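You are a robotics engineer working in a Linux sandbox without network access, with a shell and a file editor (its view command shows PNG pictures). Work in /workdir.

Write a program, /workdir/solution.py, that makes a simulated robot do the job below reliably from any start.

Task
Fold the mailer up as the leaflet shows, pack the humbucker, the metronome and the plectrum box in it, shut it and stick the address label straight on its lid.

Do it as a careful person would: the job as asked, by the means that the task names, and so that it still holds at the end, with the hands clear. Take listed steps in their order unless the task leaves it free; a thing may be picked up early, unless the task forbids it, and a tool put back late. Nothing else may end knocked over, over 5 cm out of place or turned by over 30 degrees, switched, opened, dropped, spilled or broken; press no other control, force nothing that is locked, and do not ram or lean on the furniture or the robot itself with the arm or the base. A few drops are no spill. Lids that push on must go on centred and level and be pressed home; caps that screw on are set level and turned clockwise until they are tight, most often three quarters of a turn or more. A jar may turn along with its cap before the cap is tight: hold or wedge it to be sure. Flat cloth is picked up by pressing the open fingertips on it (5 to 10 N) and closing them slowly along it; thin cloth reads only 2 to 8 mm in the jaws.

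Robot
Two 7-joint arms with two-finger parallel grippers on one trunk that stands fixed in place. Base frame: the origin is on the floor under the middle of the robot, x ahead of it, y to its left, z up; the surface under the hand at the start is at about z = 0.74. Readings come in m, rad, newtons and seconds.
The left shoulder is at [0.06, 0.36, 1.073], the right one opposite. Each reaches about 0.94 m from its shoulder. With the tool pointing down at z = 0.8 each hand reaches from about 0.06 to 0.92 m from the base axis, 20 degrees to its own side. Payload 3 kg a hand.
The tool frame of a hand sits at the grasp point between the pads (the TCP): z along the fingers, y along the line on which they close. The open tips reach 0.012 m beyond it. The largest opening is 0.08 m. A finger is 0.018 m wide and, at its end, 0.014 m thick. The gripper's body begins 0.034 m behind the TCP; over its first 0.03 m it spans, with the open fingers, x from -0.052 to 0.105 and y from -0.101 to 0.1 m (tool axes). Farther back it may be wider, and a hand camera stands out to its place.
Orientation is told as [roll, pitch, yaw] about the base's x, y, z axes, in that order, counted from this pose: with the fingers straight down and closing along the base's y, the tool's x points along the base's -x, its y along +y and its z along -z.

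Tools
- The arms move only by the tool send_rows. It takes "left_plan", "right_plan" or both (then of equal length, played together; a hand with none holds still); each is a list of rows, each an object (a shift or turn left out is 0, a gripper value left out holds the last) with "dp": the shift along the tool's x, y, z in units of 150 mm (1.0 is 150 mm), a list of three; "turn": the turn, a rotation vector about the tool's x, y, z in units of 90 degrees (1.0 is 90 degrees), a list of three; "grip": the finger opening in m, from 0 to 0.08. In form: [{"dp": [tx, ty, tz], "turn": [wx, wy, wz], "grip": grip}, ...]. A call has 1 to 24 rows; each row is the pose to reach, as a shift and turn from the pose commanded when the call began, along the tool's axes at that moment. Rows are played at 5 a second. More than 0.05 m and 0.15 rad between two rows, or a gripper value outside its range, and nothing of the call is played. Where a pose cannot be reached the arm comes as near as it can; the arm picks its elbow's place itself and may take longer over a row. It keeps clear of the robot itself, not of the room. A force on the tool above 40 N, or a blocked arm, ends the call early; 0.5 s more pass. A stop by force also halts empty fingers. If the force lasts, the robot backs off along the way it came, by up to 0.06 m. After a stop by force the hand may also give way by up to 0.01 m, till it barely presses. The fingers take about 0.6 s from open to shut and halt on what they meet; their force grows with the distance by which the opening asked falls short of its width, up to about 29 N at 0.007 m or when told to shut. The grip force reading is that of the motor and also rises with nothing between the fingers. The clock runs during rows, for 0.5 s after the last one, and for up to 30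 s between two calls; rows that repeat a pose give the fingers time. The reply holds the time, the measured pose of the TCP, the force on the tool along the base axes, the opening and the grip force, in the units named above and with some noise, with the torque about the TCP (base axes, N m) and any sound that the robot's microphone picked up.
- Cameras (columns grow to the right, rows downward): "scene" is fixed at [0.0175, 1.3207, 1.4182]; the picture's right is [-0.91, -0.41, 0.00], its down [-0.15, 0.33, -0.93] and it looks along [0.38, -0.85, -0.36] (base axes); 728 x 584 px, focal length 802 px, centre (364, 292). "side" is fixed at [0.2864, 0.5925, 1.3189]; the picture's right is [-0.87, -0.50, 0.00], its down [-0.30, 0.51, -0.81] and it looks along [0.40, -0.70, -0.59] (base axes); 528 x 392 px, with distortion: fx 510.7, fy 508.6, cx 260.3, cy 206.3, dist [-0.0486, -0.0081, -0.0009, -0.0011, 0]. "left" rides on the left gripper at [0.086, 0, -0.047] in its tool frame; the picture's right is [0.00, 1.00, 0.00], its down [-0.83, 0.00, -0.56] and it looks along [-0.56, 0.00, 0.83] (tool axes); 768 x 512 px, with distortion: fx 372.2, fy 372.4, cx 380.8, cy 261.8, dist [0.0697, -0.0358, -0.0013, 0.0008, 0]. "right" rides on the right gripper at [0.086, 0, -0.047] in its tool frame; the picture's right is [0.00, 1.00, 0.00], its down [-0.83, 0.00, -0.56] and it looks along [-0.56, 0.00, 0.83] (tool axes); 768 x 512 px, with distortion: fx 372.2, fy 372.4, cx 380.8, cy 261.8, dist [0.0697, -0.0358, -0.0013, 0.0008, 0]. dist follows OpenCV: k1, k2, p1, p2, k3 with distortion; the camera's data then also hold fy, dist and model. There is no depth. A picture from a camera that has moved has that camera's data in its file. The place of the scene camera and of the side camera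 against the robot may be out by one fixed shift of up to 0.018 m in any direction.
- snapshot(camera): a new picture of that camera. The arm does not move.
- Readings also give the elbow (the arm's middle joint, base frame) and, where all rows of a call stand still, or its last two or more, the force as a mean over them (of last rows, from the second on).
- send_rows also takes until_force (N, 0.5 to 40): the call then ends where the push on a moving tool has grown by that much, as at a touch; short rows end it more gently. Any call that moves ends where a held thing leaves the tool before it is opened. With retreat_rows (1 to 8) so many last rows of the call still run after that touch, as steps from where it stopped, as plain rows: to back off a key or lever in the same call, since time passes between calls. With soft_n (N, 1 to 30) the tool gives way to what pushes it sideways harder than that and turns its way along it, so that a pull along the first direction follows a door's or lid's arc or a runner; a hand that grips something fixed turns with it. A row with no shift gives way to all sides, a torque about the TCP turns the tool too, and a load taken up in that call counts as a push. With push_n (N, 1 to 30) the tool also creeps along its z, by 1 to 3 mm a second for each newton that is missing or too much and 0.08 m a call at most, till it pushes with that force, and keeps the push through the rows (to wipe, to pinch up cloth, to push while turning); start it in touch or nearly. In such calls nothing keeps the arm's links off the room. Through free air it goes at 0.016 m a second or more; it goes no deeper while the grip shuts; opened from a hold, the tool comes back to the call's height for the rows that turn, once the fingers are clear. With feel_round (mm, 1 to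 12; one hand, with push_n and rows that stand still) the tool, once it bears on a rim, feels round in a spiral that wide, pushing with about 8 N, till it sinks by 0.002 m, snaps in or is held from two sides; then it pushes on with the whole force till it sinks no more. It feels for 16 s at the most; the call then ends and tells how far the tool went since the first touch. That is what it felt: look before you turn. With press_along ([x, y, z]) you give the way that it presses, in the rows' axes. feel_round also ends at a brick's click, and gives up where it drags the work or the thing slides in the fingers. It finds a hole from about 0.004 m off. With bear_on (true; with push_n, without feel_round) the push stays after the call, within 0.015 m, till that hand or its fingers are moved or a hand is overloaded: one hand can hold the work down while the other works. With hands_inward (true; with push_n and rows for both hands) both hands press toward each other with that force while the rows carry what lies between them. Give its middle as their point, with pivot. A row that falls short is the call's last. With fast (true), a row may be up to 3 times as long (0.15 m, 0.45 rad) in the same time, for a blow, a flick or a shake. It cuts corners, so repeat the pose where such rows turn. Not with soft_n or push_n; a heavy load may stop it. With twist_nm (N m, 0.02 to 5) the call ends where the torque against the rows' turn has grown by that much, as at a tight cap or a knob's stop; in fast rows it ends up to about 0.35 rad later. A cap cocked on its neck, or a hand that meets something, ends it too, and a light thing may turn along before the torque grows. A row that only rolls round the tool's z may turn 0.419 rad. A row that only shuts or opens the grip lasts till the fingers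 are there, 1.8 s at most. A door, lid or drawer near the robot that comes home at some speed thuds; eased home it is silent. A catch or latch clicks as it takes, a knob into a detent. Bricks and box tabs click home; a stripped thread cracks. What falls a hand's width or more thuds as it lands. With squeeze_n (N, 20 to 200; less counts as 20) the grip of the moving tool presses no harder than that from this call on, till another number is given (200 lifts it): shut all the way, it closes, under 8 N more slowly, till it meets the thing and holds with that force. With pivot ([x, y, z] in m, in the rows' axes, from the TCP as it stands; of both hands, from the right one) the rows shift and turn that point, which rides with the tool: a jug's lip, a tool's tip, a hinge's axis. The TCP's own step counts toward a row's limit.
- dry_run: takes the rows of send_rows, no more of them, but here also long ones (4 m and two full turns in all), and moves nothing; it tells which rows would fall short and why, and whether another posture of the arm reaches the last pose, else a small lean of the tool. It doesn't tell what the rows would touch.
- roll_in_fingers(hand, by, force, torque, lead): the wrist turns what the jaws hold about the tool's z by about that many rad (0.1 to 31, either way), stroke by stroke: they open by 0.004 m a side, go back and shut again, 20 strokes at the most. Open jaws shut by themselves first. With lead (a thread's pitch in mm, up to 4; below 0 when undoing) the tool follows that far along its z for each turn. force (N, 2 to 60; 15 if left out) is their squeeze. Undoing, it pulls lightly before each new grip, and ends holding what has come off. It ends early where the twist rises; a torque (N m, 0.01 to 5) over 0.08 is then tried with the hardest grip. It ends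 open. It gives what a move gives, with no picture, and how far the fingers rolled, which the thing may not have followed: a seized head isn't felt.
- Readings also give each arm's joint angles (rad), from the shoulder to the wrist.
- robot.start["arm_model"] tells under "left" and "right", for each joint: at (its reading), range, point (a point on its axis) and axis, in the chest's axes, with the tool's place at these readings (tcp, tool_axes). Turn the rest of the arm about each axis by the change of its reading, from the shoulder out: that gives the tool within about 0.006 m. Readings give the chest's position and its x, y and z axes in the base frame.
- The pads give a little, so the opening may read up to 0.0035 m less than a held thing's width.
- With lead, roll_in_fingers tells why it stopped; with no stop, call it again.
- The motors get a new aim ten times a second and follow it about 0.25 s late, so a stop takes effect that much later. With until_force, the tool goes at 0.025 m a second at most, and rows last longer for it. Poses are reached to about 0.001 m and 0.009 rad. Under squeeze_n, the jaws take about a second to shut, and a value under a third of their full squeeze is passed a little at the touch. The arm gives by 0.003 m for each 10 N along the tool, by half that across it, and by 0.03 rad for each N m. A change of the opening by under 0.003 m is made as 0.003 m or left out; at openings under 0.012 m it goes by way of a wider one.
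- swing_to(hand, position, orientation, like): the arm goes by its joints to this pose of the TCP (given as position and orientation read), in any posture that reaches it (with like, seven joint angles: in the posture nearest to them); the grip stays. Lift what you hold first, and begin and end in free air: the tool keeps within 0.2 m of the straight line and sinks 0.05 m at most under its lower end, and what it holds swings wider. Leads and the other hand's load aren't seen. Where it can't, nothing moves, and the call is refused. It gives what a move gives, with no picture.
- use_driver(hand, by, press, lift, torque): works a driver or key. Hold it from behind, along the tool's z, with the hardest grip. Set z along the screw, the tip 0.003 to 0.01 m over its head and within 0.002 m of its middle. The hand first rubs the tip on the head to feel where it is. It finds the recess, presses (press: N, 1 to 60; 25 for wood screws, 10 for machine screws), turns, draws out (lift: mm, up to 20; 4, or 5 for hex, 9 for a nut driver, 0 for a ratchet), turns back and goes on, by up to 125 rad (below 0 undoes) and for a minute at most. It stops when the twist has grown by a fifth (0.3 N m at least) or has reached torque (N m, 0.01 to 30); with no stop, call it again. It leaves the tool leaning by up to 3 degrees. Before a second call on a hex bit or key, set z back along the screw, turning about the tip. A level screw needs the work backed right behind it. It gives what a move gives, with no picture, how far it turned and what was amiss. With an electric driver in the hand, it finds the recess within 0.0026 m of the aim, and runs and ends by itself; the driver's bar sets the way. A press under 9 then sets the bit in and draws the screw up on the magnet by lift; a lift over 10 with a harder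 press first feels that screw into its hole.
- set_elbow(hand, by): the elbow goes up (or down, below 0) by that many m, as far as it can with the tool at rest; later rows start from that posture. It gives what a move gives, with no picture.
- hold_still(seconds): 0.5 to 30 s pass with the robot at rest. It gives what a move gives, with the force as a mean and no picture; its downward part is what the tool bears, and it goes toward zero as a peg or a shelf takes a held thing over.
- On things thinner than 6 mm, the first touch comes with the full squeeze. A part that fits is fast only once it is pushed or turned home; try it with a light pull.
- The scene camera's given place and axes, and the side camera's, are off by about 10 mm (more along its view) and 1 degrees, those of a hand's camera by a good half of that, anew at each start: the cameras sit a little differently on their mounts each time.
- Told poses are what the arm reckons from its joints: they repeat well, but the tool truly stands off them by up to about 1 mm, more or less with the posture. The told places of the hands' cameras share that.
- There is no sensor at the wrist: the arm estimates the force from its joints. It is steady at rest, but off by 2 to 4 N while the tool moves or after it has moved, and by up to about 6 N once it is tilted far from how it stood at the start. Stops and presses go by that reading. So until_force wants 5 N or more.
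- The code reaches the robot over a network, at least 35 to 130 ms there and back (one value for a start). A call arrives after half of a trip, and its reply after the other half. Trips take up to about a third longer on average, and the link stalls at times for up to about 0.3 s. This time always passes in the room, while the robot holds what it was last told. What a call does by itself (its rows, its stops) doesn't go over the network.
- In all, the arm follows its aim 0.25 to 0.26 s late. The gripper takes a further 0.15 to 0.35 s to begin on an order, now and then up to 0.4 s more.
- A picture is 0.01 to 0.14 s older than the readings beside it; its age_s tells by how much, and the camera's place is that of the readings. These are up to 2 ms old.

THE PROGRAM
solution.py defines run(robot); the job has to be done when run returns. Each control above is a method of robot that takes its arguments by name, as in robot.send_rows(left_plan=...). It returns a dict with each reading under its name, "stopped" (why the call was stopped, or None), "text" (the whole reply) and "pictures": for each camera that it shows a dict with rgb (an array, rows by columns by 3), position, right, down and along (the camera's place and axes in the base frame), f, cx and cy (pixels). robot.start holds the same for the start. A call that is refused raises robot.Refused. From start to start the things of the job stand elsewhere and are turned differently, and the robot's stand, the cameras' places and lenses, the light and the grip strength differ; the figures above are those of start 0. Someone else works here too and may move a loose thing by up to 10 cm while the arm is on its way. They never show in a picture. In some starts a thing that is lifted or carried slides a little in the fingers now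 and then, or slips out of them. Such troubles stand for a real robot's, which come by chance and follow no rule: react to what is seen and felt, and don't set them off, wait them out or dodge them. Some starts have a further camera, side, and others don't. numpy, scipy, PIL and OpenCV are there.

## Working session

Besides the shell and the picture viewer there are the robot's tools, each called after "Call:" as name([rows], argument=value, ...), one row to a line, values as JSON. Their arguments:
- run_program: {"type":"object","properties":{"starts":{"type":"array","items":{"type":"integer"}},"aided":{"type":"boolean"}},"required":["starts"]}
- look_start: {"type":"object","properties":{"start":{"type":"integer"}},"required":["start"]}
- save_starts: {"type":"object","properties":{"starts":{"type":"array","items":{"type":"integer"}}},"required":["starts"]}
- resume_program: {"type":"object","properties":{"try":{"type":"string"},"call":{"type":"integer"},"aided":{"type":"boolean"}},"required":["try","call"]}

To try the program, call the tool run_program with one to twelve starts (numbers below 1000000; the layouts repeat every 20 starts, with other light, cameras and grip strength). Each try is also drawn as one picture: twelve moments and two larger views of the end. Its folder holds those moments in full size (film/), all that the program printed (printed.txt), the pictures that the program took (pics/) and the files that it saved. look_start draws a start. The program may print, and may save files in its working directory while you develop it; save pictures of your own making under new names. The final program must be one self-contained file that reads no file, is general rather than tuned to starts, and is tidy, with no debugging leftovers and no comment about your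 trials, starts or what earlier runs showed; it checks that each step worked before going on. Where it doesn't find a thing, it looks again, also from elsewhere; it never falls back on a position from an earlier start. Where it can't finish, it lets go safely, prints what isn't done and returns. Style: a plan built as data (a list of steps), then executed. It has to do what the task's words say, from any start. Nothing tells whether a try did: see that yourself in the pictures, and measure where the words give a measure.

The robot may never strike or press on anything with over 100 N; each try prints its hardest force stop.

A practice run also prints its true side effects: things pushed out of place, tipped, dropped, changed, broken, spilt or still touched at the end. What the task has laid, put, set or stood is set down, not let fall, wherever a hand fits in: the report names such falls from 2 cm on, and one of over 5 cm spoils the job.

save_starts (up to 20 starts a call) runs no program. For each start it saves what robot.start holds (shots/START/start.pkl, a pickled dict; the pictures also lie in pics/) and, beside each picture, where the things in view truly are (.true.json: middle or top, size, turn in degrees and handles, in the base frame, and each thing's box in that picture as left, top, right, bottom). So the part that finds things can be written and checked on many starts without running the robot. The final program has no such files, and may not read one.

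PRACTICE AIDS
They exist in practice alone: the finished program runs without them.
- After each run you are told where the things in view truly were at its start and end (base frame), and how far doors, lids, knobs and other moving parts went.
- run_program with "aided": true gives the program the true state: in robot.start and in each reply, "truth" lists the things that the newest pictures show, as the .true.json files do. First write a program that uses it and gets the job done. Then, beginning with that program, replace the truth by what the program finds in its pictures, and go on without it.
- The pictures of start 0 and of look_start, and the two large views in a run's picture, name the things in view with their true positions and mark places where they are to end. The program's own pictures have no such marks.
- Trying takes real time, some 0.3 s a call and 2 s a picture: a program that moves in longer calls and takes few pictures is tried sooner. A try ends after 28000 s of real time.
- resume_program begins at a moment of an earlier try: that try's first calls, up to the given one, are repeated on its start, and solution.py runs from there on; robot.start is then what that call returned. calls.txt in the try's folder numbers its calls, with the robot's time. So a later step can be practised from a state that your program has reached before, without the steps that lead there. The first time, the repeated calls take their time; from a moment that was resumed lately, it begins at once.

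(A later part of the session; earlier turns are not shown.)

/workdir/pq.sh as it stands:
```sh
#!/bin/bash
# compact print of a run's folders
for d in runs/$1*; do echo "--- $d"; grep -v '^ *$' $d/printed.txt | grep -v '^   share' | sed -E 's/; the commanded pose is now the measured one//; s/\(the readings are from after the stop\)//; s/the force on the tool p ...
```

Call:
run_program(starts=[113,117,119,138,101,109,102,114], aided=true)

```text
start 113: the program ran to its end; ended at 1239 s after 770 calls; force stops 1, the hardest at 40 N; side effects: none; picture: runs/076_start113/film.png
truly, at the start (base frame, m): mailer middle [0.514, 0.023, 0.741], turned -116.0 degrees; humbucker middle [0.411, 0.292, 0.75], turned -28.0 degrees; mailer inside top [0.518, 0.021, 0.743], turned -116.0 degrees; metronome middle [0.52, 0.319, 0.749], turned -143.0 degrees; plectrum box middle [0.693, 0.203, 0.749], turned -66.0 degrees; address label middle [0.588, -0.298, 0.816], turned -106.0 degrees; mailer right back ear middle [0.531, -0.116, 0.741], turned to 0.0 degrees (shut 90.0, open 0.0); mailer right lid wing middle [0.606, -0.141, 0.741], turned to 0.0 degrees (shut 90.0, open 0.0); mailer back wall middle [0.584, -0.012, 0.741], turned to -0.0 degrees (shut 90.0, open 0.0); mailer right outer wall middle [0.459, -0.089, 0.741], turned to -0.0 degrees (shut 90.0, open 0.0); mailer lid middle [0.653, -0.045, 0.741], turned to -0.0 degrees (shut 90.0, open 0.0); mailer right wall top middle [0.446, -0.116, 0.741], turned to -0.0 degrees (shut 90.0, open 0.0); mailer right inner wall middle [0.433, -0.142, 0.741], turned to 0.0 degrees (shut 90.0, open 0.0); power lead middle [0.475, 0.472, 0.742]; label feeder middle [0.639, -0.313, 0.777], turned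 -106.0 degrees; mailer tuck flap middle [0.718, -0.078, 0.741], turned to -0.0 degrees (shut 90.0, open 0.0)
truly, at the end (base frame, m): mailer middle [0.504, 0.066, 0.741], turned -93.0 degrees; humbucker middle [0.51, 0.121, 0.753], turned -3.0 degrees; mailer inside top [0.508, 0.065, 0.743], turned -93.0 degrees; metronome middle [0.509, 0.006, 0.752], turned -176.0 degrees; plectrum box middle [0.507, 0.064, 0.752], turned -3.0 degrees; address label middle [0.506, 0.047, 0.794], turned -96.0 degrees; mailer right wall top middle [0.499, -0.029, 0.795], turned to 89.2 degrees (shut 90.0, open 0.0); mailer right outer wall middle [0.498, -0.033, 0.768], turned to 89.5 degrees (shut 90.0, open 0.0); mailer right lid wing middle [0.5, -0.02, 0.773], turned to 92.7 degrees (shut 90.0, open 0.0); mailer right inner wall middle [0.499, -0.026, 0.769], turned to 90.0 degrees (shut 90.0, open 0.0); mailer right front ear middle [0.469, -0.028, 0.767], turned to 89.4 degrees (shut 90.0, open 0.0); mailer right back ear middle [0.527, -0.031, 0.766], turned to 89.4 degrees (shut 90.0, open 0.0); mailer lid middle [0.504, 0.066, 0.792], turned to 91.5 degrees (shut 90.0, open 0.0); power plug middle [0.587, 0.451, 0.745], turned 90.0 degrees; power lead middle [0.475, 0.472, 0.742]; power plug middle [0.587, 0.493, 0.745], turned 90.0 degrees
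truly, parts that move: mailer right back ear turns from 90 (shut) to 0 (open) degrees: 0 at the start, -1 to 147.1 on the way, 89.4 at the end; mailer right lid wing turns from 90 (shut) to 0 (open) degrees: 0 at the start, 0 to 161.9 on the way, 92.7 at the end; mailer back wall turns from 90 (shut) to 0 (open) degrees: -0 at the start, -0.6 to 91.4 on the way, 91.1 at the end; mailer right outer wall turns from 90 (shut) to 0 (open) degrees: -0 at the start, -0 to 90.5 on the way, 89.5 at the end; mailer lid turns from 90 (shut) to 0 (open) degrees: -0 at the start, -0.1 to 91.5 on the way, 91.5 at the end; mailer right wall top turns from 90 (shut) to 0 (open) degrees: -0 at the start, -0.1 to 99.2 on the way, 89.2 at the end; mailer right inner wall turns from 90 (shut) to 0 (open) degrees: 0 at the start, -0.1 to 105.9 on the way, 90 at the end; mailer tuck flap turns from 90 (shut) to 0 (open) degrees: -0 at the start, -0 to 115.8 on the way, 88 at the end

start 117: the program ran to its end; ended at 1164 s after 677 calls; force stops 1, the hardest at 42 N; side effects: none; picture: runs/076_start117/film.png
truly, at the start (base frame, m): mailer middle [0.646, -0.035, 0.741], turned 134.0 degrees; humbucker middle [0.68, 0.312, 0.75], turned 30.0 degrees; mailer inside top [0.644, -0.037, 0.743], turned 134.0 degrees; metronome middle [0.712, 0.18, 0.749], turned -88.0 degrees; plectrum box middle [0.616, 0.187, 0.749], turned -34.0 degrees; address label middle [0.607, -0.364, 0.816], turned -114.0 degrees; mailer right inner wall middle [0.518, 0.097, 0.741], turned to 0.0 degrees (shut 90.0, open 0.0); mailer right wall top middle [0.538, 0.076, 0.741], turned to 0.0 degrees (shut 90.0, open 0.0); mailer right front ear middle [0.619, 0.103, 0.741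], turned to -0.0 degrees (shut 90.0, open 0.0); mailer tuck flap middle [0.484, -0.193, 0.741], turned to -0.0 degrees (shut 90.0, open 0.0); mailer lid middle [0.536, -0.143, 0.741], turned to -0.0 degrees (shut 90.0, open 0.0); power lead middle [0.575, 0.472, 0.742]; mailer right outer wall middle [0.559, 0.055, 0.741], turned to -0.0 degrees (shut 90.0, open 0.0); mailer left lid wing middle [0.61, -0.219, 0.741], turned to 0.0 degrees (shut 90.0, open 0.0); mailer right lid wing middle [0.461, -0.067, 0.741], turned to 0.0 degrees (shut 90.0, open 0.0); mailer back wall middle [0.59, -0.089, 0.741], turned to -0.0 degrees (shut 90.0, open 0.0)
truly, at the end (base frame, m): mailer middle [0.483, 0.06, 0.741], turned -108.0 degrees; humbucker middle [0.504, 0.112, 0.753], turned -22.0 degrees; plectrum box middle [0.484, 0.058, 0.752], turned -18.0 degrees; address label middle [0.607, -0.364, 0.816], turned -114.0 degrees; mailer left wall top middle [0.512, 0.15, 0.794], turned to 95.0 degrees (shut 90.0, open 0.0); mailer right wall top middle [0.454, -0.031, 0.795], turned to 89.5 degrees (shut 90.0, open 0.0); mailer left lid wing middle [0.504, 0.134, 0.787], turned to 120.3 degrees (shut 90.0, open 0.0); mailer left outer wall middle [0.513, 0.154, 0.768], turned to 89.5 degrees (shut 90.0, open 0.0); mailer right lid wing middle [0.455, -0.021, 0.784], turned to 94.9 degrees (shut 90.0, open 0.0); mailer left front ear middle [0.484, 0.159, 0.767], turned to 89.4 degrees (shut 90.0, open 0.0); mailer left inner wall middle [0.511, 0.147, 0.768], turned to 84.3 degrees (shut 90.0, open 0.0); mailer left back ear middle [0.539, 0.142, 0.766], turned to 89.4 degrees (shut 90.0, open 0.0); mailer right outer wall middle [0.453, -0.034, 0.768], turned to 89.5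 degrees (shut 90.0, open 0.0); mailer lid middle [0.484, 0.059, 0.803], turned to 79.0 degrees (shut 90.0, open 0.0); mailer back wall middle [0.532, 0.044, 0.768], turned to 91.3 degrees (shut 90.0, open 0.0); mailer tuck flap middle [0.437, 0.074, 0.788], turned to 98.7 degrees (shut 90.0, open 0.0)
truly, parts that move: mailer right inner wall turns from 90 (shut) to 0 (open) degrees: 0 at the start, 0 to 108.8 on the way, 89.7 at the end; mailer right wall top turns from 90 (shut) to 0 (open) degrees: 0 at the start, 0 to 98.8 on the way, 89.5 at the end; mailer right front ear turns from 90 (shut) to 0 (open) degrees: -0 at the start, -0.1 to 154.4 on the way, 89.4 at the end; mailer tuck flap turns from 90 (shut) to 0 (open) degrees: -0 at the start, -0.7 to 115.4 on the way, 98.7 at the end; mailer lid turns from 90 (shut) to 0 (open) degrees: -0 at the start, -0 to 79.6 on the way, 79 at the end; mailer right outer wall turns from 90 (shut) to 0 (open) degrees: -0 at the start, -0.1 to 90.5 on the way, 89.5 at the end; mailer left lid wing turns from 90 (shut) to 0 (open) degrees: 0 at the start, -0.4 to 160.3 on the way, 120.3 at the end; mailer right lid wing turns from 90 (shut) to 0 (open) degrees: 0 at the start, 0 to 160 on the way, 94.9 at the end

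start 119: the program ran to its end; ended at 1131 s after 680 calls; force stops 0; side effects: none; picture: runs/076_start119/film.png
truly, at the start (base frame, m): mailer middle [0.393, -0.012, 0.741], turned -85.0 degrees; humbucker middle [0.394, 0.328, 0.75], turned 148.0 degrees; mailer inside top [0.397, -0.012, 0.743], turned -85.0 degrees; metronome middle [0.555, 0.19, 0.749], turned 11.0 degrees; plectrum box middle [0.558, 0.279, 0.749], turned -140.0 degrees; address label middle [0.371, -0.397, 0.816], turned -79.0 degrees; power plug middle [0.487, 0.451, 0.745], turned 90.0 degrees; mailer right lid wing middle [0.556, -0.106, 0.741], turned to 0.0 degrees (shut 90.0, open 0.0); power plug middle [0.487, 0.493, 0.745], turned 90.0 degrees; mailer left inner wall middle [0.379, 0.171, 0.741], turned to 0.0 degrees (shut 90.0, open 0.0); power lead middle [0.375, 0.472, 0.742]; mailer right back ear middle [0.479, -0.123, 0.741], turned to 0.0 degrees (shut 90.0, open 0.0); mailer left back ear middle [0.46, 0.111, 0.741], turned to 0.0 degrees (shut 90.0, open 0.0); mailer left wall top middle [0.381, 0.142, 0.741], turned to -0.0 degrees (shut 90.0, open 0.0); mailer left lid wing middle [0.539, 0.106, 0.741], turned to 0.0 degrees (shut 90.0, open 0.0); patch plug middle [0.494, 0.537, 0.746], turned 90.0 degrees
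truly, at the end (base frame, m): mailer middle [0.48, 0.061, 0.741], turned -94.0 degrees; humbucker middle [0.49, 0.119, 0.753], turned 170.0 degrees; mailer inside top [0.484, 0.061, 0.743], turned -94.0 degrees; metronome middle [0.48, 0.001, 0.752], turned 1.0 degrees; plectrum box middle [0.482, 0.06, 0.752], turned 176.0 degrees; address label middle [0.476, 0.045, 0.794], turned -94.0 degrees; mailer right wall top middle [0.474, -0.034, 0.795], turned to 89.3 degrees (shut 90.0, open 0.0); mailer right outer wall middle [0.474, -0.037, 0.768], turned to 89.5 degrees (shut 90.0, open 0.0); mailer right lid wing middle [0.475, -0.025, 0.773], turned to 94.0 degrees (shut 90.0, open 0.0); mailer right inner wall middle [0.474, -0.03, 0.769], turned to 89.9 degrees (shut 90.0, open 0.0); mailer right back ear middle [0.502, -0.036, 0.766], turned to 89.4 degrees (shut 90.0, open 0.0); mailer lid middle [0.481, 0.061, 0.792], turned to 91.5 degrees (shut 90.0, open 0.0); power plug middle [0.487, 0.451, 0.745], turned 90.0 degrees; power plug middle [0.487, 0.493, 0.745], turned 90.0 degrees; mailer front wall middle [0.429, 0.064, 0.768], turned to 89.3 degrees (shut 90.0, open 0.0); mailer tuck flap middle [0.432, 0.064, 0.767], turned to 88.0 degrees (shut 90.0, open 0.0)
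truly, parts that move: mailer right lid wing turns from 90 (shut) to 0 (open) degrees: 0 at the start, 0 to 161 on the way, 94 at the end; mailer left inner wall turns from 90 (shut) to 0 (open) degrees: 0 at the start, -0.3 to 110.3 on the way, 84.5 at the end; mailer right back ear turns from 90 (shut) to 0 (open) degrees: 0 at the start, -1 to 146.8 on the way, 89.4 at the end; mailer left back ear turns from 90 (shut) to 0 (open) degrees: 0 at the start, -4.7 to 140.2 on the way, 89.4 at the end; mailer left wall top turns from 90 (shut) to 0 (open) degrees: -0 at the start, -0.4 to 95.3 on the way, 94.7 at the end; mailer left lid wing turns from 90 (shut) to 0 (open) degrees: 0 at the start, -2 to 160.2 on the way, 94.5 at the end; mailer tuck flap turns from 90 (shut) to 0 (open) degrees: -0 at the start, -0.4 to 116.8 on the way, 88 at the end; mailer lid turns from 90 (shut) to 0 (open) degrees: -0 at the start, -0 to 91.5 on the way, 91.5 at the end

start 138: the program ran to its end; ended at 1055 s after 636 calls; force stops 0; side effects: none; picture: runs/076_start138/film.png
truly, at the start (base frame, m): mailer middle [0.435, 0.085, 0.741], turned -160.0 degrees; humbucker middle [0.349, 0.23, 0.75], turned -87.0 degrees; mailer inside top [0.437, 0.081, 0.743], turned -160.0 degrees; metronome middle [0.416, 0.315, 0.749], turned -84.0 degrees; plectrum box middle [0.304, 0.37, 0.749], turned 167.0 degrees; address label middle [0.423, -0.335, 0.816], turned -93.0 degrees; mailer lid middle [0.488, -0.061, 0.741], turned to -0.0 degrees (shut 90.0, open 0.0); mailer tuck flap middle [0.513, -0.129, 0.741], turned to -0.0 degrees (shut 90.0, open 0.0); mailer left lid wing middle [0.588, -0.025, 0.741], turned to 0.0 degrees (shut 90.0,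 open 0.0); mailer back wall middle [0.462, 0.011, 0.741], turned to -0.0 degrees (shut 90.0, open 0.0); mailer right lid wing middle [0.389, -0.097, 0.741], turned to 0.0 degrees (shut 90.0, open 0.0); power plug middle [0.487, 0.451, 0.745], turned 90.0 degrees; mailer left back ear middle [0.572, 0.053, 0.741], turned to 0.0 degrees (shut 90.0, open 0.0); power plug middle [0.487, 0.493, 0.745], turned 90.0 degrees; mailer right back ear middle [0.351, -0.027, 0.741], turned to 0.0 degrees (shut 90.0, open 0.0); power lead middle [0.375, 0.472, 0.742]
truly, at the end (base frame, m): mailer middle [0.51, 0.065, 0.741], turned -90.0 degrees; humbucker middle [0.515, 0.119, 0.753], turned -5.0 degrees; mailer inside top [0.514, 0.065, 0.743], turned -90.0 degrees; metronome middle [0.513, 0.008, 0.752], turned 0.0 degrees; plectrum box middle [0.51, 0.064, 0.752], turned -180.0 degrees; address label middle [0.508, 0.047, 0.794], turned -90.0 degrees; mailer right wall top middle [0.511, -0.03, 0.795], turned to 83.5 degrees (shut 90.0, open 0.0); mailer right outer wall middle [0.511, -0.033, 0.768], turned to 89.5 degrees (shut 90.0, open 0.0); mailer right lid wing middle [0.511, -0.02, 0.773], turned to 95.2 degrees (shut 90.0, open 0.0); mailer right inner wall middle [0.511, -0.026, 0.77], turned to 95.7 degrees (shut 90.0, open 0.0); mailer right front ear middle [0.481, -0.03, 0.767], turned to 89.4 degrees (shut 90.0, open 0.0); mailer right back ear middle [0.539, -0.03, 0.766], turned to 89.4 degrees (shut 90.0, open 0.0); mailer lid middle [0.51, 0.065, 0.792], turned to 91.5 degrees (shut 90.0, open 0.0); label feeder middle [0.476, -0.338, 0.777], turned -93.0 degrees; power plug middle [0.487, 0.451, 0.745], turned 90.0 degrees; power plug middle [0.487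, 0.493, 0.745], turned 90.0 degrees
truly, parts that move: mailer lid turns from 90 (shut) to 0 (open) degrees: -0 at the start, -0.8 to 91.5 on the way, 91.5 at the end; mailer tuck flap turns from 90 (shut) to 0 (open) degrees: -0 at the start, -1 to 112.5 on the way, 88 at the end; mailer left lid wing turns from 90 (shut) to 0 (open) degrees: 0 at the start, 0 to 159.9 on the way, 144 at the end; mailer back wall turns from 90 (shut) to 0 (open) degrees: -0 at the start, -1.4 to 91.3 on the way, 91.1 at the end; mailer right lid wing turns from 90 (shut) to 0 (open) degrees: 0 at the start, 0 to 161.7 on the way, 95.2 at the end; mailer left back ear turns from 90 (shut) to 0 (open) degrees: 0 at the start, -5.1 to 137.3 on the way, 89.4 at the end; mailer right back ear turns from 90 (shut) to 0 (open) degrees: 0 at the start, -0.9 to 146.5 on the way, 89.4 at the end; mailer left outer wall turns from 90 (shut) to 0 (open) degrees: -0 at the start, -0.1 to 90.6 on the way, 89.5 at the end

start 101: the program ran to its end; ended at 1199 s after 726 calls; force stops 2, the hardest at 47 N; side effects: none; picture: runs/076_start101/film.png
truly, at the start (base frame, m): mailer middle [0.521, -0.017, 0.741], turned -91.0 degrees; humbucker middle [0.586, 0.334, 0.75], turned 125.0 degrees; mailer inside top [0.525, -0.018, 0.743], turned -91.0 degrees; metronome middle [0.635, 0.218, 0.749], turned 26.0 degrees; plectrum box middle [0.737, 0.343, 0.749], turned 141.0 degrees; address label middle [0.647, -0.33, 0.816], turned -109.0 degrees; mailer right lid wing middle [0.673, -0.127, 0.741], turned to 0.0 degrees (shut 90.0, open 0.0); mailer right back ear middle [0.595, -0.137, 0.741], turned to 0.0 degrees (shut 90.0, open 0.0); label feeder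 middle [0.697, -0.347, 0.777], turned -109.0 degrees; mailer right wall top middle [0.517, -0.172, 0.741], turned to 0.0 degrees (shut 90.0, open 0.0); mailer right outer wall middle [0.518, -0.142, 0.741], turned to -0.0 degrees (shut 90.0, open 0.0); mailer right inner wall middle [0.516, -0.201, 0.741], turned to 0.0 degrees (shut 90.0, open 0.0); mailer lid middle [0.675, -0.021, 0.741], turned to -0.0 degrees (shut 90.0, open 0.0); mailer back wall middle [0.599, -0.019, 0.741], turned to -0.0 degrees (shut 90.0, open 0.0); mailer left inner wall middle [0.526, 0.166, 0.741], turned to 0.0 degrees (shut 90.0, open 0.0); mailer tuck flap middle [0.748, -0.023, 0.741], turned to -0.0 degrees (shut 90.0, open 0.0)
truly, at the end (base frame, m): mailer middle [0.509, 0.044, 0.741], turned -95.0 degrees; humbucker middle [0.517, 0.107, 0.753], turned 173.0 degrees; mailer inside top [0.513, 0.044, 0.743], turned -95.0 degrees; metronome middle [0.508, -0.011, 0.752], turned 2.0 degrees; plectrum box middle [0.511, 0.046, 0.752], turned 175.0 degrees; address label middle [0.647, -0.33, 0.816], turned -109.0 degrees; mailer right wall top middle [0.501, -0.051, 0.795], turned to 86.0 degrees (shut 90.0, open 0.0); mailer left wall top middle [0.517, 0.139, 0.795], turned to 80.5 degrees (shut 90.0, open 0.0); mailer right lid wing middle [0.5, -0.041, 0.789], turned to 94.6 degrees (shut 90.0, open 0.0); mailer left lid wing middle [0.514, 0.13, 0.789], turned to 94.4 degrees (shut 90.0, open 0.0); mailer right outer wall middle [0.501, -0.054, 0.768], turned to 89.5 degrees (shut 90.0, open 0.0); mailer right back ear middle [0.53, -0.053, 0.767], turned to 89.4 degrees (shut 90.0, open 0.0); mailer right inner wall middle [0.502, -0.047, 0.769], turned to 93.2 degrees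 (shut 90.0, open 0.0); mailer left outer wall middle [0.518, 0.142, 0.768], turned to 89.5 degrees (shut 90.0, open 0.0); mailer left inner wall middle [0.517, 0.135, 0.77], turned to 98.6 degrees (shut 90.0, open 0.0); mailer left front ear middle [0.488, 0.142, 0.767], turned to 89.4 degrees (shut 90.0, open 0.0)
truly, parts that move: mailer right lid wing turns from 90 (shut) to 0 (open) degrees: 0 at the start, 0 to 164.6 on the way, 94.6 at the end; mailer right back ear turns from 90 (shut) to 0 (open) degrees: 0 at the start, -1 to 149.9 on the way, 89.4 at the end; mailer right wall top turns from 90 (shut) to 0 (open) degrees: 0 at the start, 0 to 99.5 on the way, 86 at the end; mailer right outer wall turns from 90 (shut) to 0 (open) degrees: -0 at the start, -0 to 90.5 on the way, 89.5 at the end; mailer right inner wall turns from 90 (shut) to 0 (open) degrees: 0 at the start, 0 to 107.5 on the way, 93.2 at the end; mailer lid turns from 90 (shut) to 0 (open) degrees: -0 at the start, -0.1 to 76.3 on the way, 74.8 at the end; mailer back wall turns from 90 (shut) to 0 (open) degrees: -0 at the start, -0.4 to 91.6 on the way, 90.2 at the end; mailer left inner wall turns from 90 (shut) to 0 (open) degrees: 0 at the start, -0.3 to 110.3 on the way, 98.6 at the end

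start 109: the program ran to its end; ended at 1131 s after 692 calls; force stops 0; side effects: none; picture: runs/076_start109/film.png
truly, at the start (base frame, m): mailer middle [0.509, -0.061, 0.741], turned 40.0 degrees; humbucker middle [0.526, 0.279, 0.75], turned -17.0 degrees; mailer inside top [0.507, -0.058, 0.743], turned 40.0 degrees; metronome middle [0.417, 0.269, 0.749], turned -151.0 degrees; plectrum box middle [0.742, 0.317, 0.749], turned -160.0 degrees; address label middle [0.631, -0.321, 0.816], turned -90.0 degrees; label feeder middle [0.684, -0.321, 0.777], turned -90.0 degrees; mailer front wall middle [0.56, -0.12, 0.741], turned to 0.0 degrees (shut 90.0, open 0.0); mailer left front ear middle [0.47, -0.195, 0.741], turned to -0.0 degrees (shut 90.0, open 0.0); power plug middle [0.587, 0.451, 0.745], turned 90.0 degrees; mailer right lid wing middle [0.489, 0.126, 0.741], turned to 0.0 degrees (shut 90.0, open 0.0); mailer right front ear middle [0.648, -0.043, 0.741], turned to -0.0 degrees (shut 90.0, open 0.0); mailer left outer wall middle [0.414, -0.142, 0.741], turned to -0.0 degrees (shut 90.0, open 0.0); power lead middle [0.475, 0.472, 0.742]; power plug middle [0.587, 0.493, 0.745], turned 90.0 degrees; mailer right back ear middle [0.549, 0.074, 0.741], turned to 0.0 degrees (shut 90.0, open 0.0)
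truly, at the end (base frame, m): mailer middle [0.515, 0.061, 0.741], turned -90.0 degrees; humbucker middle [0.519, 0.123, 0.753], turned -2.0 degrees; mailer inside top [0.519, 0.061, 0.743], turned -90.0 degrees; metronome middle [0.518, 0.002, 0.752], turned -177.0 degrees; plectrum box middle [0.517, 0.061, 0.752], turned 180.0 degrees; address label middle [0.513, 0.045, 0.794], turned -90.0 degrees; mailer right wall top middle [0.514, -0.034, 0.795], turned to 89.1 degrees (shut 90.0, open 0.0); mailer right outer wall middle [0.514, -0.037, 0.768], turned to 89.5 degrees (shut 90.0, open 0.0); mailer right lid wing middle [0.515, -0.024, 0.773], turned to 94.2 degrees (shut 90.0, open 0.0); mailer right inner wall middle [0.514, -0.03, 0.769], turned to 90.1 degrees (shut 90.0, open 0.0); mailer right back ear middle [0.543, -0.034, 0.766], turned to 89.4 degrees (shut 90.0, open 0.0); mailer lid middle [0.515, 0.061, 0.792], turned to 91.5 degrees (shut 90.0, open 0.0); power lead middle [0.475, 0.472, 0.742]; power plug middle [0.587, 0.451, 0.745], turned 90.0 degrees; mailer back wall middle [0.566, 0.061, 0.768], turned to 91.2 degrees (shut 90.0, open 0.0); mailer front wall middle [0.463, 0.062, 0.768], turned to 89.3 degrees (shut 90.0, open 0.0)
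truly, parts that move: mailer front wall turns from 90 (shut) to 0 (open) degrees: 0 at the start, -2.1 to 135.1 on the way, 89.3 at the end; mailer left front ear turns from 90 (shut) to 0 (open) degrees: -0 at the start, -1.5 to 152.7 on the way, 89.4 at the end; mailer right lid wing turns from 90 (shut) to 0 (open) degrees: 0 at the start, 0 to 160.4 on the way, 94.2 at the end; mailer right front ear turns from 90 (shut) to 0 (open) degrees: -0 at the start, -0.5 to 153.5 on the way, 89.4 at the end; mailer left outer wall turns from 90 (shut) to 0 (open) degrees: -0 at the start, -0.7 to 90.6 on the way, 89.5 at the end; mailer right back ear turns from 90 (shut) to 0 (open) degrees: 0 at the start, -1 to 146.3 on the way, 89.4 at the end; mailer left wall top turns from 90 (shut) to 0 (open) degrees: 0 at the start, -0.4 to 95.1 on the way, 94.8 at the end; mailer tuck flap turns from 90 (shut) to 0 (open) degrees: -0 at the start, -1 to 114.4 on the way, 88 at the end

start 102: the program ran to its end; ended at 743 s after 442 calls; force stops 0; side effects: none; picture: runs/076_start102/film.png
truly, at the start (base frame, m): mailer middle [0.535, -0.042, 0.741], turned 113.0 degrees; humbucker middle [0.409, 0.287, 0.75], turned -94.0 degrees; mailer inside top [0.531, -0.044, 0.743], turned 113.0 degrees; metronome middle [0.547, 0.25, 0.749], turned -79.0 degrees; plectrum box middle [0.701, 0.053, 0.749], turned -112.0 degrees; address label middle [0.676, -0.323, 0.816], turned -82.0 degrees; mailer left back ear middle [0.511, -0.18, 0.741], turned to 0.0 degrees (shut 90.0, open 0.0); power plug middle [0.587, 0.351, 0.745], turned 90.0 degrees; power lead middle [0.475, 0.372, 0.742]; mailer left lid wing middle [0.434, -0.201, 0.741],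 turned to 0.0 degrees (shut 90.0, open 0.0); mailer left outer wall middle [0.584, -0.157, 0.741], turned to -0.0 degrees (shut 90.0, open 0.0); power plug middle [0.587, 0.393, 0.745], turned 90.0 degrees; mailer left wall top middle [0.596, -0.184, 0.741], turned to -0.0 degrees (shut 90.0, open 0.0); mailer left inner wall middle [0.608, -0.211, 0.741], turned to -0.0 degrees (shut 90.0, open 0.0); mailer back wall middle [0.463, -0.073, 0.741], turned to -0.0 degrees (shut 90.0, open 0.0); patch plug middle [0.594, 0.437, 0.746], turned 90.0 degrees
truly, at the end (base frame, m): mailer middle [0.506, -0.097, 0.741], turned -95.0 degrees; humbucker middle [0.518, -0.057, 0.753], turned -5.0 degrees; mailer inside top [0.51, -0.098, 0.743], turned -95.0 degrees; metronome middle [0.663, 0.205, 0.749], turned 61.0 degrees; plectrum box middle [0.738, 0.159, 0.749], turned -120.0 degrees; address label middle [0.676, -0.323, 0.816], turned -82.0 degrees; mailer tuck flap middle [0.512, -0.098, 0.908], turned to -0.3 degrees (shut 90.0, open 0.0); mailer lid middle [0.54, -0.1, 0.841], turned to 23.5 degrees (shut 90.0, open 0.0); mailer right lid wing middle [0.531, -0.206, 0.841], turned to -1.2 degrees (shut 90.0, open 0.0); mailer left lid wing middle [0.548, 0.006, 0.841], turned to 1.2 degrees (shut 90.0, open 0.0); mailer right wall top middle [0.499, -0.192, 0.795], turned to 89.5 degrees (shut 90.0, open 0.0); mailer back wall middle [0.558, -0.102, 0.768], turned to 89.0 degrees (shut 90.0, open 0.0); mailer right back ear middle [0.528, -0.195, 0.767], turned to 89.4 degrees (shut 90.0, open 0.0); mailer left wall top middle [0.514, -0.003, 0.795], turned to 88.2 degrees (shut 90.0, open 0.0); mailer right inner wall middle [0.499, -0.189, 0.769], turned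 to 89.8 degrees (shut 90.0, open 0.0); mailer right outer wall middle [0.498, -0.196, 0.768], turned to 89.5 degrees (shut 90.0, open 0.0)
truly, parts that move: mailer left back ear turns from 90 (shut) to 0 (open) degrees: 0 at the start, -5.1 to 140.6 on the way, 89.4 at the end; mailer left lid wing turns from 90 (shut) to 0 (open) degrees: 0 at the start, -3.1 to 1.2 on the way, 1.2 at the end; mailer left outer wall turns from 90 (shut) to 0 (open) degrees: -0 at the start, -0.1 to 90.5 on the way, 89.5 at the end; mailer left wall top turns from 90 (shut) to 0 (open) degrees: -0 at the start, -0.4 to 88.3 on the way, 88.2 at the end; mailer left inner wall turns from 90 (shut) to 0 (open) degrees: -0 at the start, -0.4 to 109.4 on the way, 91 at the end; mailer back wall turns from 90 (shut) to 0 (open) degrees: -0 at the start, -0.3 to 91.4 on the way, 89 at the end; mailer lid turns from 90 (shut) to 0 (open) degrees: -0 at the start, -0 to 50.8 on the way, 23.5 at the end; mailer left front ear turns from 90 (shut) to 0 (open) degrees: -0 at the start, -2.5 to 151.1 on the way, 89.4 at the end

start 114: the program ran to its end; ended at 1076 s after 649 calls; force stops 0; side effects: none; picture: runs/076_start114/film.png
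truly, at the start (base frame, m): mailer middle [0.583, -0.03, 0.741], turned -86.0 degrees; humbucker middle [0.738, 0.33, 0.75], turned 18.0 degrees; mailer inside top [0.587, -0.029, 0.743], turned -86.0 degrees; metronome middle [0.613, 0.271, 0.749], turned -46.0 degrees; plectrum box middle [0.704, 0.206, 0.749], turned 161.0 degrees; address label middle [0.591, -0.385, 0.816], turned -107.0 degrees; label feeder middle [0.641, -0.4, 0.777], turned -107.0 degrees; mailer right inner wall middle [0.595, -0.213, 0.741], turned to 0.0 degrees (shut 90.0, open 0.0); mailer right wall top middle [0.593, -0.184, 0.741], turned to -0.0 degrees (shut 90.0, open 0.0); mailer right outer wall middle [0.591, -0.154, 0.741], turned to -0.0 degrees (shut 90.0, open 0.0); mailer right back ear middle [0.667, -0.142, 0.741], turned to 0.0 degrees (shut 90.0, open 0.0); mailer right front ear middle [0.514, -0.152, 0.741], turned to -0.0 degrees (shut 90.0, open 0.0); mailer left inner wall middle [0.572, 0.154, 0.741], turned to 0.0 degrees (shut 90.0, open 0.0); mailer left wall top middle [0.574, 0.125, 0.741], turned to -0.0 degrees (shut 90.0, open 0.0); mailer left front ear middle [0.499, 0.082, 0.741], turned to -0.0 degrees (shut 90.0, open 0.0); mailer right lid wing middle [0.745, -0.126, 0.741], turned to 0.0 degrees (shut 90.0, open 0.0)
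truly, at the end (base frame, m): mailer middle [0.526, 0.063, 0.741], turned -91.0 degrees; humbucker middle [0.532, 0.121, 0.753], turned -8.0 degrees; mailer inside top [0.53, 0.063, 0.743], turned -91.0 degrees; metronome middle [0.528, 0.001, 0.752], turned 1.0 degrees; plectrum box middle [0.527, 0.061, 0.752], turned 179.0 degrees; address label middle [0.521, 0.046, 0.794], turned -91.0 degrees; mailer right wall top middle [0.524, -0.032, 0.795], turned to 87.5 degrees (shut 90.0, open 0.0); mailer right outer wall middle [0.524, -0.036, 0.768], turned to 89.5 degrees (shut 90.0, open 0.0); mailer right lid wing middle [0.525, -0.023, 0.773], turned to 93.7 degrees (shut 90.0, open 0.0); mailer right inner wall middle [0.524, -0.028, 0.769], turned to 91.7 degrees (shut 90.0, open 0.0); mailer right front ear middle [0.495, -0.032, 0.767], turned to 89.4 degrees (shut 90.0, open 0.0); mailer right back ear middle [0.553, -0.033, 0.766], turned to 89.4 degrees (shut 90.0, open 0.0); mailer lid middle [0.526, 0.063, 0.792], turned to 91.5 degrees (shut 90.0, open 0.0); power lead middle [0.575, 0.472, 0.742]; mailer front wall middle [0.474, 0.064, 0.768], turned to 89.3 degrees (shut 90.0, open 0.0); mailer tuck flap middle [0.477, 0.064, 0.767], turned to 88.0 degrees (shut 90.0, open 0.0)
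truly, parts that move: mailer right inner wall turns from 90 (shut) to 0 (open) degrees: 0 at the start, 0 to 109.6 on the way, 91.7 at the end; mailer right wall top turns from 90 (shut) to 0 (open) degrees: -0 at the start, -0 to 98.6 on the way, 87.5 at the end; mailer right outer wall turns from 90 (shut) to 0 (open) degrees: -0 at the start, -0 to 90.5 on the way, 89.5 at the end; mailer right back ear turns from 90 (shut) to 0 (open) degrees: 0 at the start, -1 to 145.4 on the way, 89.4 at the end; mailer right front ear turns from 90 (shut) to 0 (open) degrees: -0 at the start, -0 to 150.4 on the way, 89.4 at the end; mailer left inner wall turns from 90 (shut) to 0 (open) degrees: 0 at the start, -0.3 to 110.7 on the way, 84.5 at the end; mailer left wall top turns from 90 (shut) to 0 (open) degrees: -0 at the start, -0.4 to 95.5 on the way, 94.7 at the end; mailer left front ear turns from 90 (shut) to 0 (open) degrees: -0 at the start, -0.5 to 155.6 on the way, 89.4 at the end
```

```bash
cd /workdir; for s in 117 138 101; do ./pq.sh 076_start$s 230 | sed -n '1p;/== 9/,$p' | sed 's/ addr .*//'; done
```

```text
--- runs/076_start117
== 9 pack the humbucker (call 346, t 611)
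   mailer [521.3  58.3 -90.5] err [ 0.3 -0.7 -0.5] l6/6 bw89/89 fw94/90 | 
   humb [523.7  99.3  -0.5] true [523. 100.  -1.] metr [730.  219.6 -30. ] true [731. 220. -30.] plec [609.9 350.4  15.1] true [610. 351.  15.]
== 10 pack the metronome (call 381, t 662)
   mailer [521.3  57.8 -90.4] err [ 0.3 -1.2 -0.4] l6/6 bw89/89 fw94/90 | 
   humb [523.7  99.3  -0.5] true [524.  99.  -1.] metr [523.   16.8  -0.4] true [524.  18.   0.] plec [609.9 350.4  15.1] true [610. 351.  15.]
== 11 pack the plectrum box (call 414, t 709)
   mailer [524.1  59.8 -90.2] err [ 0.1 -1.2 -0.2] l6/6 bw89/89 fw94/90 | 
   humb [523.7  99.3  -0.5] true [527. 119.  -5.] metr [523.   16.8  -0.4] true [528.  -2.   5.] plec [526.1  60.8  -0.2] true [523.  59.  -1.]
== 12 fold the lid's left wing (call 449, t 765)
   mailer [525.2  59.1 -90.2] err [ 0.2 -0.9 -0.2] l5/6 llw94/94 bw90/89 fw93/90 | 
== 13 fold the lid's right wing (call 479, t 823)
   mailer [526.1  58.6 -89.9] err [ 0.1 -0.4  0.1] l5/6 rlw95/95 llw94/94 bw90/89 fw93/90 | 
== 14 crease the tuck flap (call 509, t 877)
   mailer [526.4  58.6 -90. ] err [ 0.4 -1.4 -0. ] l6/6 tf26/25 rlw95/95 llw94/94 bw89/89 fw93/90 | 
== 15 fold the tuck flap (call 535, t 922)
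   mailer [525.9  59.1 -90.3] err [ 0.9 -0.9 -0.3] l5/6 tf49/49 rlw95/95 llw94/94 bw90/89 fw93/90 | 
== 16 shut the lid (call 560, t 963)
   [579] shut_lid: stopped in row 1 (right hand): the held thing left the tool
   [617] shut_lid: stopped in row 2 (right hand): 42 N 
Trouble while trying to shut the lid: stopped in row 2 (right hand): 42 N 
   mailer [ 483.9   59.1 -107.4] err [ 0.9 -0.9  0.6] l79/79 tf95/99 rlw90/95 llw90/120 bw92/91 fw92/90 liw90/84 | 
Not done: shut the lid, lay the label on the lid, press the label on straight
--- runs/076_start138
== 9 pack the humbucker (call 323, t 553)
   mailer [511.3  59.5 -90.2] err [-0.7 -1.5 -0.2] l5/6 bw89/89 fw94/90 lwt90/84 rwt90/83 riw90/96 | 
   humb [513.5 100.5  -0.2] true [516. 100.   0.] metr [379.8 320.  -96.9] true [379. 320. -97.] plec [304.9 369.2 -13.4] true [304. 370. 167.]
== 10 pack the metronome (call 356, t 600)
   mailer [511.5  58.  -90.2] err [-0.5 -1.  -0.2] l5/6 bw90/89 fw94/90 lwt90/84 rwt90/84 riw90/96 | 
   humb [513.5 100.5  -0.2] true [516.  99.   0.] metr [513.3  16.9  -0.2] true [513.  18.  -1.] plec [304.9 369.2 -13.4] true [304. 370. 167.]
== 11 pack the plectrum box (call 389, t 648)
   mailer [512.7  59.2 -90.1] err [-0.3 -0.8 -0.1] l5/6 bw89/89 fw94/90 lwt90/84 rwt90/84 riw90/96 | 
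   humb [513.5 100.5  -0.2] true [518. 113.  -6.] metr [513.3  16.9  -0.2] true [515.   4.   0.] plec [514.7  60.2  -0.1] true [513.  59. 180.]
== 12 fold the lid's left wing (call 424, t 707)
   mailer [513.1  58.2 -90. ] err [ 0.1 -0.8 -0. ] l5/6 llw97/95 bw89/89 fw93/90 lwt90/84 rwt90/84 riw90/96 | 
== 13 fold the lid's right wing (call 454, t 763)
   mailer [512.1  58.2 -90.5] err [ 0.1 -0.8 -0.5] l5/6 rlw92/95 llw97/95 bw89/89 fw94/90 lwt90/84 rwt90/84 riw90/96 | 
== 14 crease the tuck flap (call 484, t 816)
   mailer [512.5  58.  -90.5] err [ 0.5 -1.  -0.5] l6/6 tf26/26 rlw93/95 llw97/95 bw89/89 fw93/90 lwt90/84 rwt90/84 riw90/96 | 
== 15 fold the tuck flap (call 510, t 862)
   mailer [512.8  58.3 -90.5] err [-0.2 -0.7 -0.5] l6/6 tf51/46 rlw93/95 llw97/95 bw89/89 fw93/90 rwt90/84 riw90/96 | 
== 16 shut the lid (call 535, t 901)
   mailer [510.5  62.  -90.7] err [-0.5 -1.   0.3] l88/87 tf90/92 rlw90/95 llw90/136 bw91/91 fw92/89 rwt90/84 riw90/96 | 
== 17 lay the label on the lid (call 573, t 965)
   label in hand [507.7  46.  -90.9] meant [506.3  45.1 -90.7]
   true label {'centre': [0.507, 0.047, 0.804], 'yaw': -91.0, 'tilt': 2, 'foot_top_z': [0.793, 0.814]}
   label on lid [507.   46.  -90.4] {'centre': [0.507, 0.047, 0.794], 'yaw': -91.0, 'tilt': 3, 'foot_top_z': [0.792, 0.795]}
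   mailer [510.5  62.  -90.7] err [ 1.5 -3.  -0.7] l88/91 tf90/88 rlw90/95 llw90/144 bw91/91 fw92/89 rwt90/84 riw90/96 | 
   humb [513.5 100.5  -0.2] true [515. 118.  -5.] metr [513.3  16.9  -0.2] true [512.   8.   0.] plec [514.7  60.2  -0.1] true [ 510.   64. -180.]
== 18 press the label on straight (call 601, t 1015)
   label on lid [507.   46.  -90.4] {'centre': [0.507, 0.047, 0.794], 'yaw': -91.0, 'tilt': 3, 'foot_top_z': [0.792, 0.795]}
   label on lid [507.6  46.3 -90.4] {'centre': [0.508, 0.047, 0.794], 'yaw': -90.0, 'tilt': 3, 'foot_top_z': [0.792, 0.795]}
   mailer [510.5  62.  -90.7] err [ 0.5 -3.  -0.7] l88/92 tf90/88 rlw90/95 llw90/144 bw91/91 fw92/89 rwt90/84 riw90/96 | 
   humb [513.5 100.5  -0.2] true [515. 119.  -5.] metr [513.3  16.9  -0.2] true [513.   8.   0.] plec [514.7  60.2  -0.1] true [ 510.   64. -180.]
The mailer is packed, shut and labelled.
--- runs/076_start101
== 9 pack the humbucker (call 348, t 581)
   mailer [522.7  58.9 -90.2] err [ 0.7  0.9 -0.2] l7/5 bw89/89 fw94/90 lwt90/83 liw90/96 | 
   humb [524.8  99.9  -0.2] true [525. 102. 180.] metr [710.2 240.5 -97.8] true [710. 239. -98.] plec [730.8 330.3 -97.4] true [730. 329.  82.]
== 10 pack the metronome (call 381, t 625)
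   mailer [522.6  59.3 -90.1] err [ 0.6  1.3 -0.1] l7/5 bw89/89 fw94/90 lwt90/83 liw90/96 | 
   humb [524.8  99.9  -0.2] true [ 525.  102. -180.] metr [524.6  18.3  -0.1] true [527.  19.  -1.] plec [730.8 330.3 -97.4] true [730. 329.  82.]
== 11 pack the plectrum box (call 414, t 672)
   [430] pack/carry: stopped in row 6 (left hand): the held thing left the tool
Trouble while trying to pack the plectrum box: the plectrum box slipped out of the fingers
   mailer [527.4  59.9 -89.3] err [ 1.4  0.9 -0.3] l7/5 bw89/89 fw94/90 lwt90/83 liw90/97 | 
   humb [524.8  99.9  -0.2] true [529. 125. 178.] metr [524.6  18.3  -0.1] true [533.   3.   8.] plec [529.4  60.9   0.7] true [ 529.   61. -180.]
== 12 fold the lid's left wing (call 495, t 805)
   mailer [528.3  58.9 -89.1] err [ 1.3  0.9 -0.1] l5/6 llw94/94 bw90/89 fw94/90 lwt90/82 liw90/97 | 
== 13 fold the lid's right wing (call 525, t 863)
   mailer [529.4  58.5 -89.1] err [ 1.4  1.5 -0.1] l5/6 rlw95/95 llw95/94 bw90/89 fw94/90 lwt90/82 liw90/97 | 
== 14 crease the tuck flap (call 555, t 917)
   mailer [529.5  56.3 -89. ] err [ 0.5  1.3 -0. ] l5/6 tf26/26 rlw95/95 llw95/94 bw90/89 fw94/90 lwt90/82 liw90/97 | 
== 15 fold the tuck flap (call 581, t 962)
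   mailer [529.7  55.6 -89. ] err [0.7 1.6 0. ] l5/6 tf49/48 rlw95/95 llw95/94 bw90/89 fw94/90 lwt90/82 liw90/97 | 
== 16 shut the lid (call 606, t 1002)
   [624] shut_lid: stopped in row 2 (right hand): the held thing left the tool
   [626] shut_lid: stopped in row 1 (right hand): the held thing left the tool
   [664] shut_lid: stopped in row 2 (right hand): 46 N 
Trouble while trying to shut the lid: stopped in row 2 (right hand): 46 N 
   [704] shut_lid: stopped in row 2 (right hand): 47 N 
Trouble while trying to shut the lid: stopped in row 2 (right hand): 47 N 
   mailer [510.2  45.3 -94.6] err [1.2 1.3 0.4] l75/75 tf96/100 rlw90/95 llw90/94 bw90/90 fw93/89 lwt90/80 liw90/99 | 
Not done: shut the lid, lay the label on the lid, press the label on straight
```

```bash
cd /workdir && ./pq.sh 076_start102 230 | sed 's/ addr .*//'; for s in 113 119 109 114; do ./pq.sh 076_start$s 200 | grep -- '---\|Trouble\|\[[0-9]*\] [a-z]\|label on\|in hand' | grep -v 'click'; done
```

```text
--- runs/076_start102
== 0 find the things (call 0, t 0)
   mailer [535.6 -42.3 113.5] err [ 0.6 -0.3  0.5]  | 
   humb [410.5 287.1  85.7] true [409. 287. -94.] metr [547.7 250.4 -78.4] true [547. 250. -79.] plec [702.3  53.1  67.9] true [ 701.   53. -112.]
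   edge 351.5 {'front': array([426.5,  40. , -90. ]), 'left': array([510., -10., -90.]), 'right': array([510., 120., -90.]), 'packing': array([510.,  60., -90.])} [array([-5.1, -6.2, -0.7,  0.2,  0.4,  0.3]), array([ 2.8, -4.6,  7
== 1 make room (call 41, t 45)
   mailer [535.6 -42.3 113.5] err [ 0.6 -0.3  0.5]  | 
   humb [420.7 300.3 -97.4] true [419. 299. -98.] metr [710.6 250.6  61.3] true [710. 251.  60.] plec [ 739.5  159.9 -119.6] true [ 738.  159. -120.]
== 2 lay out the blank (call 95, t 119)
   mailer [424.6  39.8 271.8] err [  1.6   0.8 359.8]  | 
== 3 raise the back wall (call 143, t 218)
   mailer [421.5  41.6 273.8] err [  0.5  -0.4 359.8] bw25/24 | 
== 4 fold the front wall (call 163, t 252)
   mailer [425.5  41.  274.3] err [ -2.5   0.  360.3] f24/nan fw80/80 bw25/23 | 
== 5 fold the back wall (call 186, t 300)
   mailer [424.7  41.2 273.9] err [  0.7   0.2 359.9] bw82/23 fw80/80 l9/9 | 
== 6 bring the mailer within reach (call 206, t 357)
   mailer [424.7  41.2 273.9] err [  0.7   0.2 359.9] bw82/23 fw80/80 l9/9 | 
== 7 fold and lock the left end (call 206, t 357)
   [265] fold_end/lock_end:  heard: click
   mailer [510.   -9.6 -90.1] err [ 1.   1.4 -0.1] bw88/88 fw94/90 l5/6 | 
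== 8 fold and lock the right end (call 280, t 492)
   [319] fold_end/lock_end:  heard: click
   mailer [511.   58.8 -90.4] err [ 1.  -0.2 -0.4] bw89/89 fw93/90 l6/6 | 
== 9 pack the humbucker (call 335, t 590)
   mailer [511.2  58.9 -90.5] err [ 1.2 -0.1 -0.5] l6/6 bw89/89 fw93/90 | 
   humb [513.6  99.9  -0.5] true [513.  99.  -1.] metr [710.6 250.6  61.3] true [710. 251.  60.] plec [ 739.5  159.9 -119.6] true [ 738.  159. -120.]
== 10 pack the metronome (call 370, t 640)
Trouble while trying to pack the metronome: the metronome does not go in
   mailer [508.2 -97.1 -94.5] err [ 2.2 -0.1  0.5] l22/24 bw90/89 fw90/90 | 
   humb [513.6  99.9  -0.5] true [518. -57.  -5.] metr [ 667.1  203.  -119.8] true [663. 205.  61.] plec [ 739.5  159.9 -119.6] true [ 738.  159. -120.]
Giving up: swing_to was refused: it found no way there; nothing moved
Not done: pack the metronome, pack the plectrum box, fold the lid's left wing, fold the lid's right wing, crease the tuck flap, fold the tuck flap, shut the lid, lay the label on the lid, press the label on straight
--- runs/076_start113
   [54] make_room/put_down: stopped in row 5 (left hand): the held thing left the tool
   [375] pack/carry: stopped in row 1 (left hand): the held thing left the tool
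Trouble while trying to pack the metronome: the metronome slipped out of the fingers
   [418] pack/pick: stopped in row 1 (left hand): the held thing left the tool
   [419] pack/pick: stopped in row 1 (left hand): 40 N 
Trouble while trying to pack the metronome: stopped in row 1 (left hand): 40 N 
   [650] shut_lid: stopped in row 1 (right hand): the held thing left the tool
== 17 lay the label on the lid (call 707, t 1145)
   label in hand [499.   44.5 -92.9] meant [498.7  46.5 -93.5]
   label on lid [504.1  47.  -96.4] {'centre': [0.506, 0.047, 0.794], 'yaw': -96.0, 'tilt': 3, 'foot_top_z': [0.792, 0.796]}
== 18 press the label on straight (call 735, t 1197)
   label on lid [504.1  47.  -96.4] {'centre': [0.506, 0.047, 0.794], 'yaw': -96.0, 'tilt': 3, 'foot_top_z': [0.792, 0.796]}
   label on lid [504.8  47.4 -96.3] {'centre': [0.506, 0.047, 0.794], 'yaw': -96.0, 'tilt': 3, 'foot_top_z': [0.792, 0.796]}
--- runs/076_start119
   [558] shut_lid: stopped in row 1 (right hand): the held thing left the tool
   [560] shut_lid: stopped in row 1 (right hand): the held thing left the tool
== 17 lay the label on the lid (call 617, t 1036)
   label in hand [471.7  42.5 -93.4] meant [472.1  43.2 -93.5]
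   label on lid [474.   45.6 -93.8] {'centre': [0.475, 0.045, 0.794], 'yaw': -94.0, 'tilt': 3, 'foot_top_z': [0.792, 0.795]}
== 18 press the label on straight (call 645, t 1089)
   label on lid [474.   45.6 -93.8] {'centre': [0.475, 0.045, 0.794], 'yaw': -94.0, 'tilt': 3, 'foot_top_z': [0.792, 0.795]}
   label on lid [474.3  45.5 -93.6] {'centre': [0.476, 0.045, 0.794], 'yaw': -94.0, 'tilt': 3, 'foot_top_z': [0.792, 0.795]}
--- runs/076_start109
   [280] fold_end/lock_end/square_up: stopped in row 4 (left hand): the held thing left the tool
   [290] fold_end/lock_end/square_up: stopped in row 3 (left hand): the held thing left the tool
   [608] shut_lid: stopped in row 1 (right hand): the held thing left the tool
   [609] shut_lid: stopped in row 1 (right hand): the held thing left the tool
== 17 lay the label on the lid (call 629, t 1042)
   label in hand [511.5  43.2 -90.6] meant [510.8  41.9 -90.4]
   label on lid [511.9  45.4 -90.6] {'centre': [0.513, 0.045, 0.794], 'yaw': -90.0, 'tilt': 3, 'foot_top_z': [0.792, 0.795]}
== 18 press the label on straight (call 657, t 1091)
   label on lid [511.9  45.5 -90.5] {'centre': [0.513, 0.045, 0.794], 'yaw': -90.0, 'tilt': 3, 'foot_top_z': [0.792, 0.795]}
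   label on lid [511.9  45.4 -90.4] {'centre': [0.513, 0.045, 0.794], 'yaw': -90.0, 'tilt': 3, 'foot_top_z': [0.792, 0.795]}
--- runs/076_start114
   [213] fold_end/lock_end/square_up: stopped in row 3 (left hand): the held thing left the tool
== 17 lay the label on the lid (call 586, t 982)
   label in hand [519.1  43.8 -91. ] meant [518.1  43.9 -90.9]
   label on lid [520.4  44.8 -91.1] {'centre': [0.521, 0.046, 0.794], 'yaw': -91.0, 'tilt': 3, 'foot_top_z': [0.792, 0.795]}
== 18 press the label on straight (call 614, t 1035)
   label on lid [520.4  44.8 -91.1] {'centre': [0.521, 0.046, 0.794], 'yaw': -91.0, 'tilt': 3, 'foot_top_z': [0.792, 0.795]}
   label on lid [520.4  45.1 -91.1] {'centre': [0.521, 0.046, 0.794], 'yaw': -91.0, 'tilt': 3, 'foot_top_z': [0.792, 0.795]}
```

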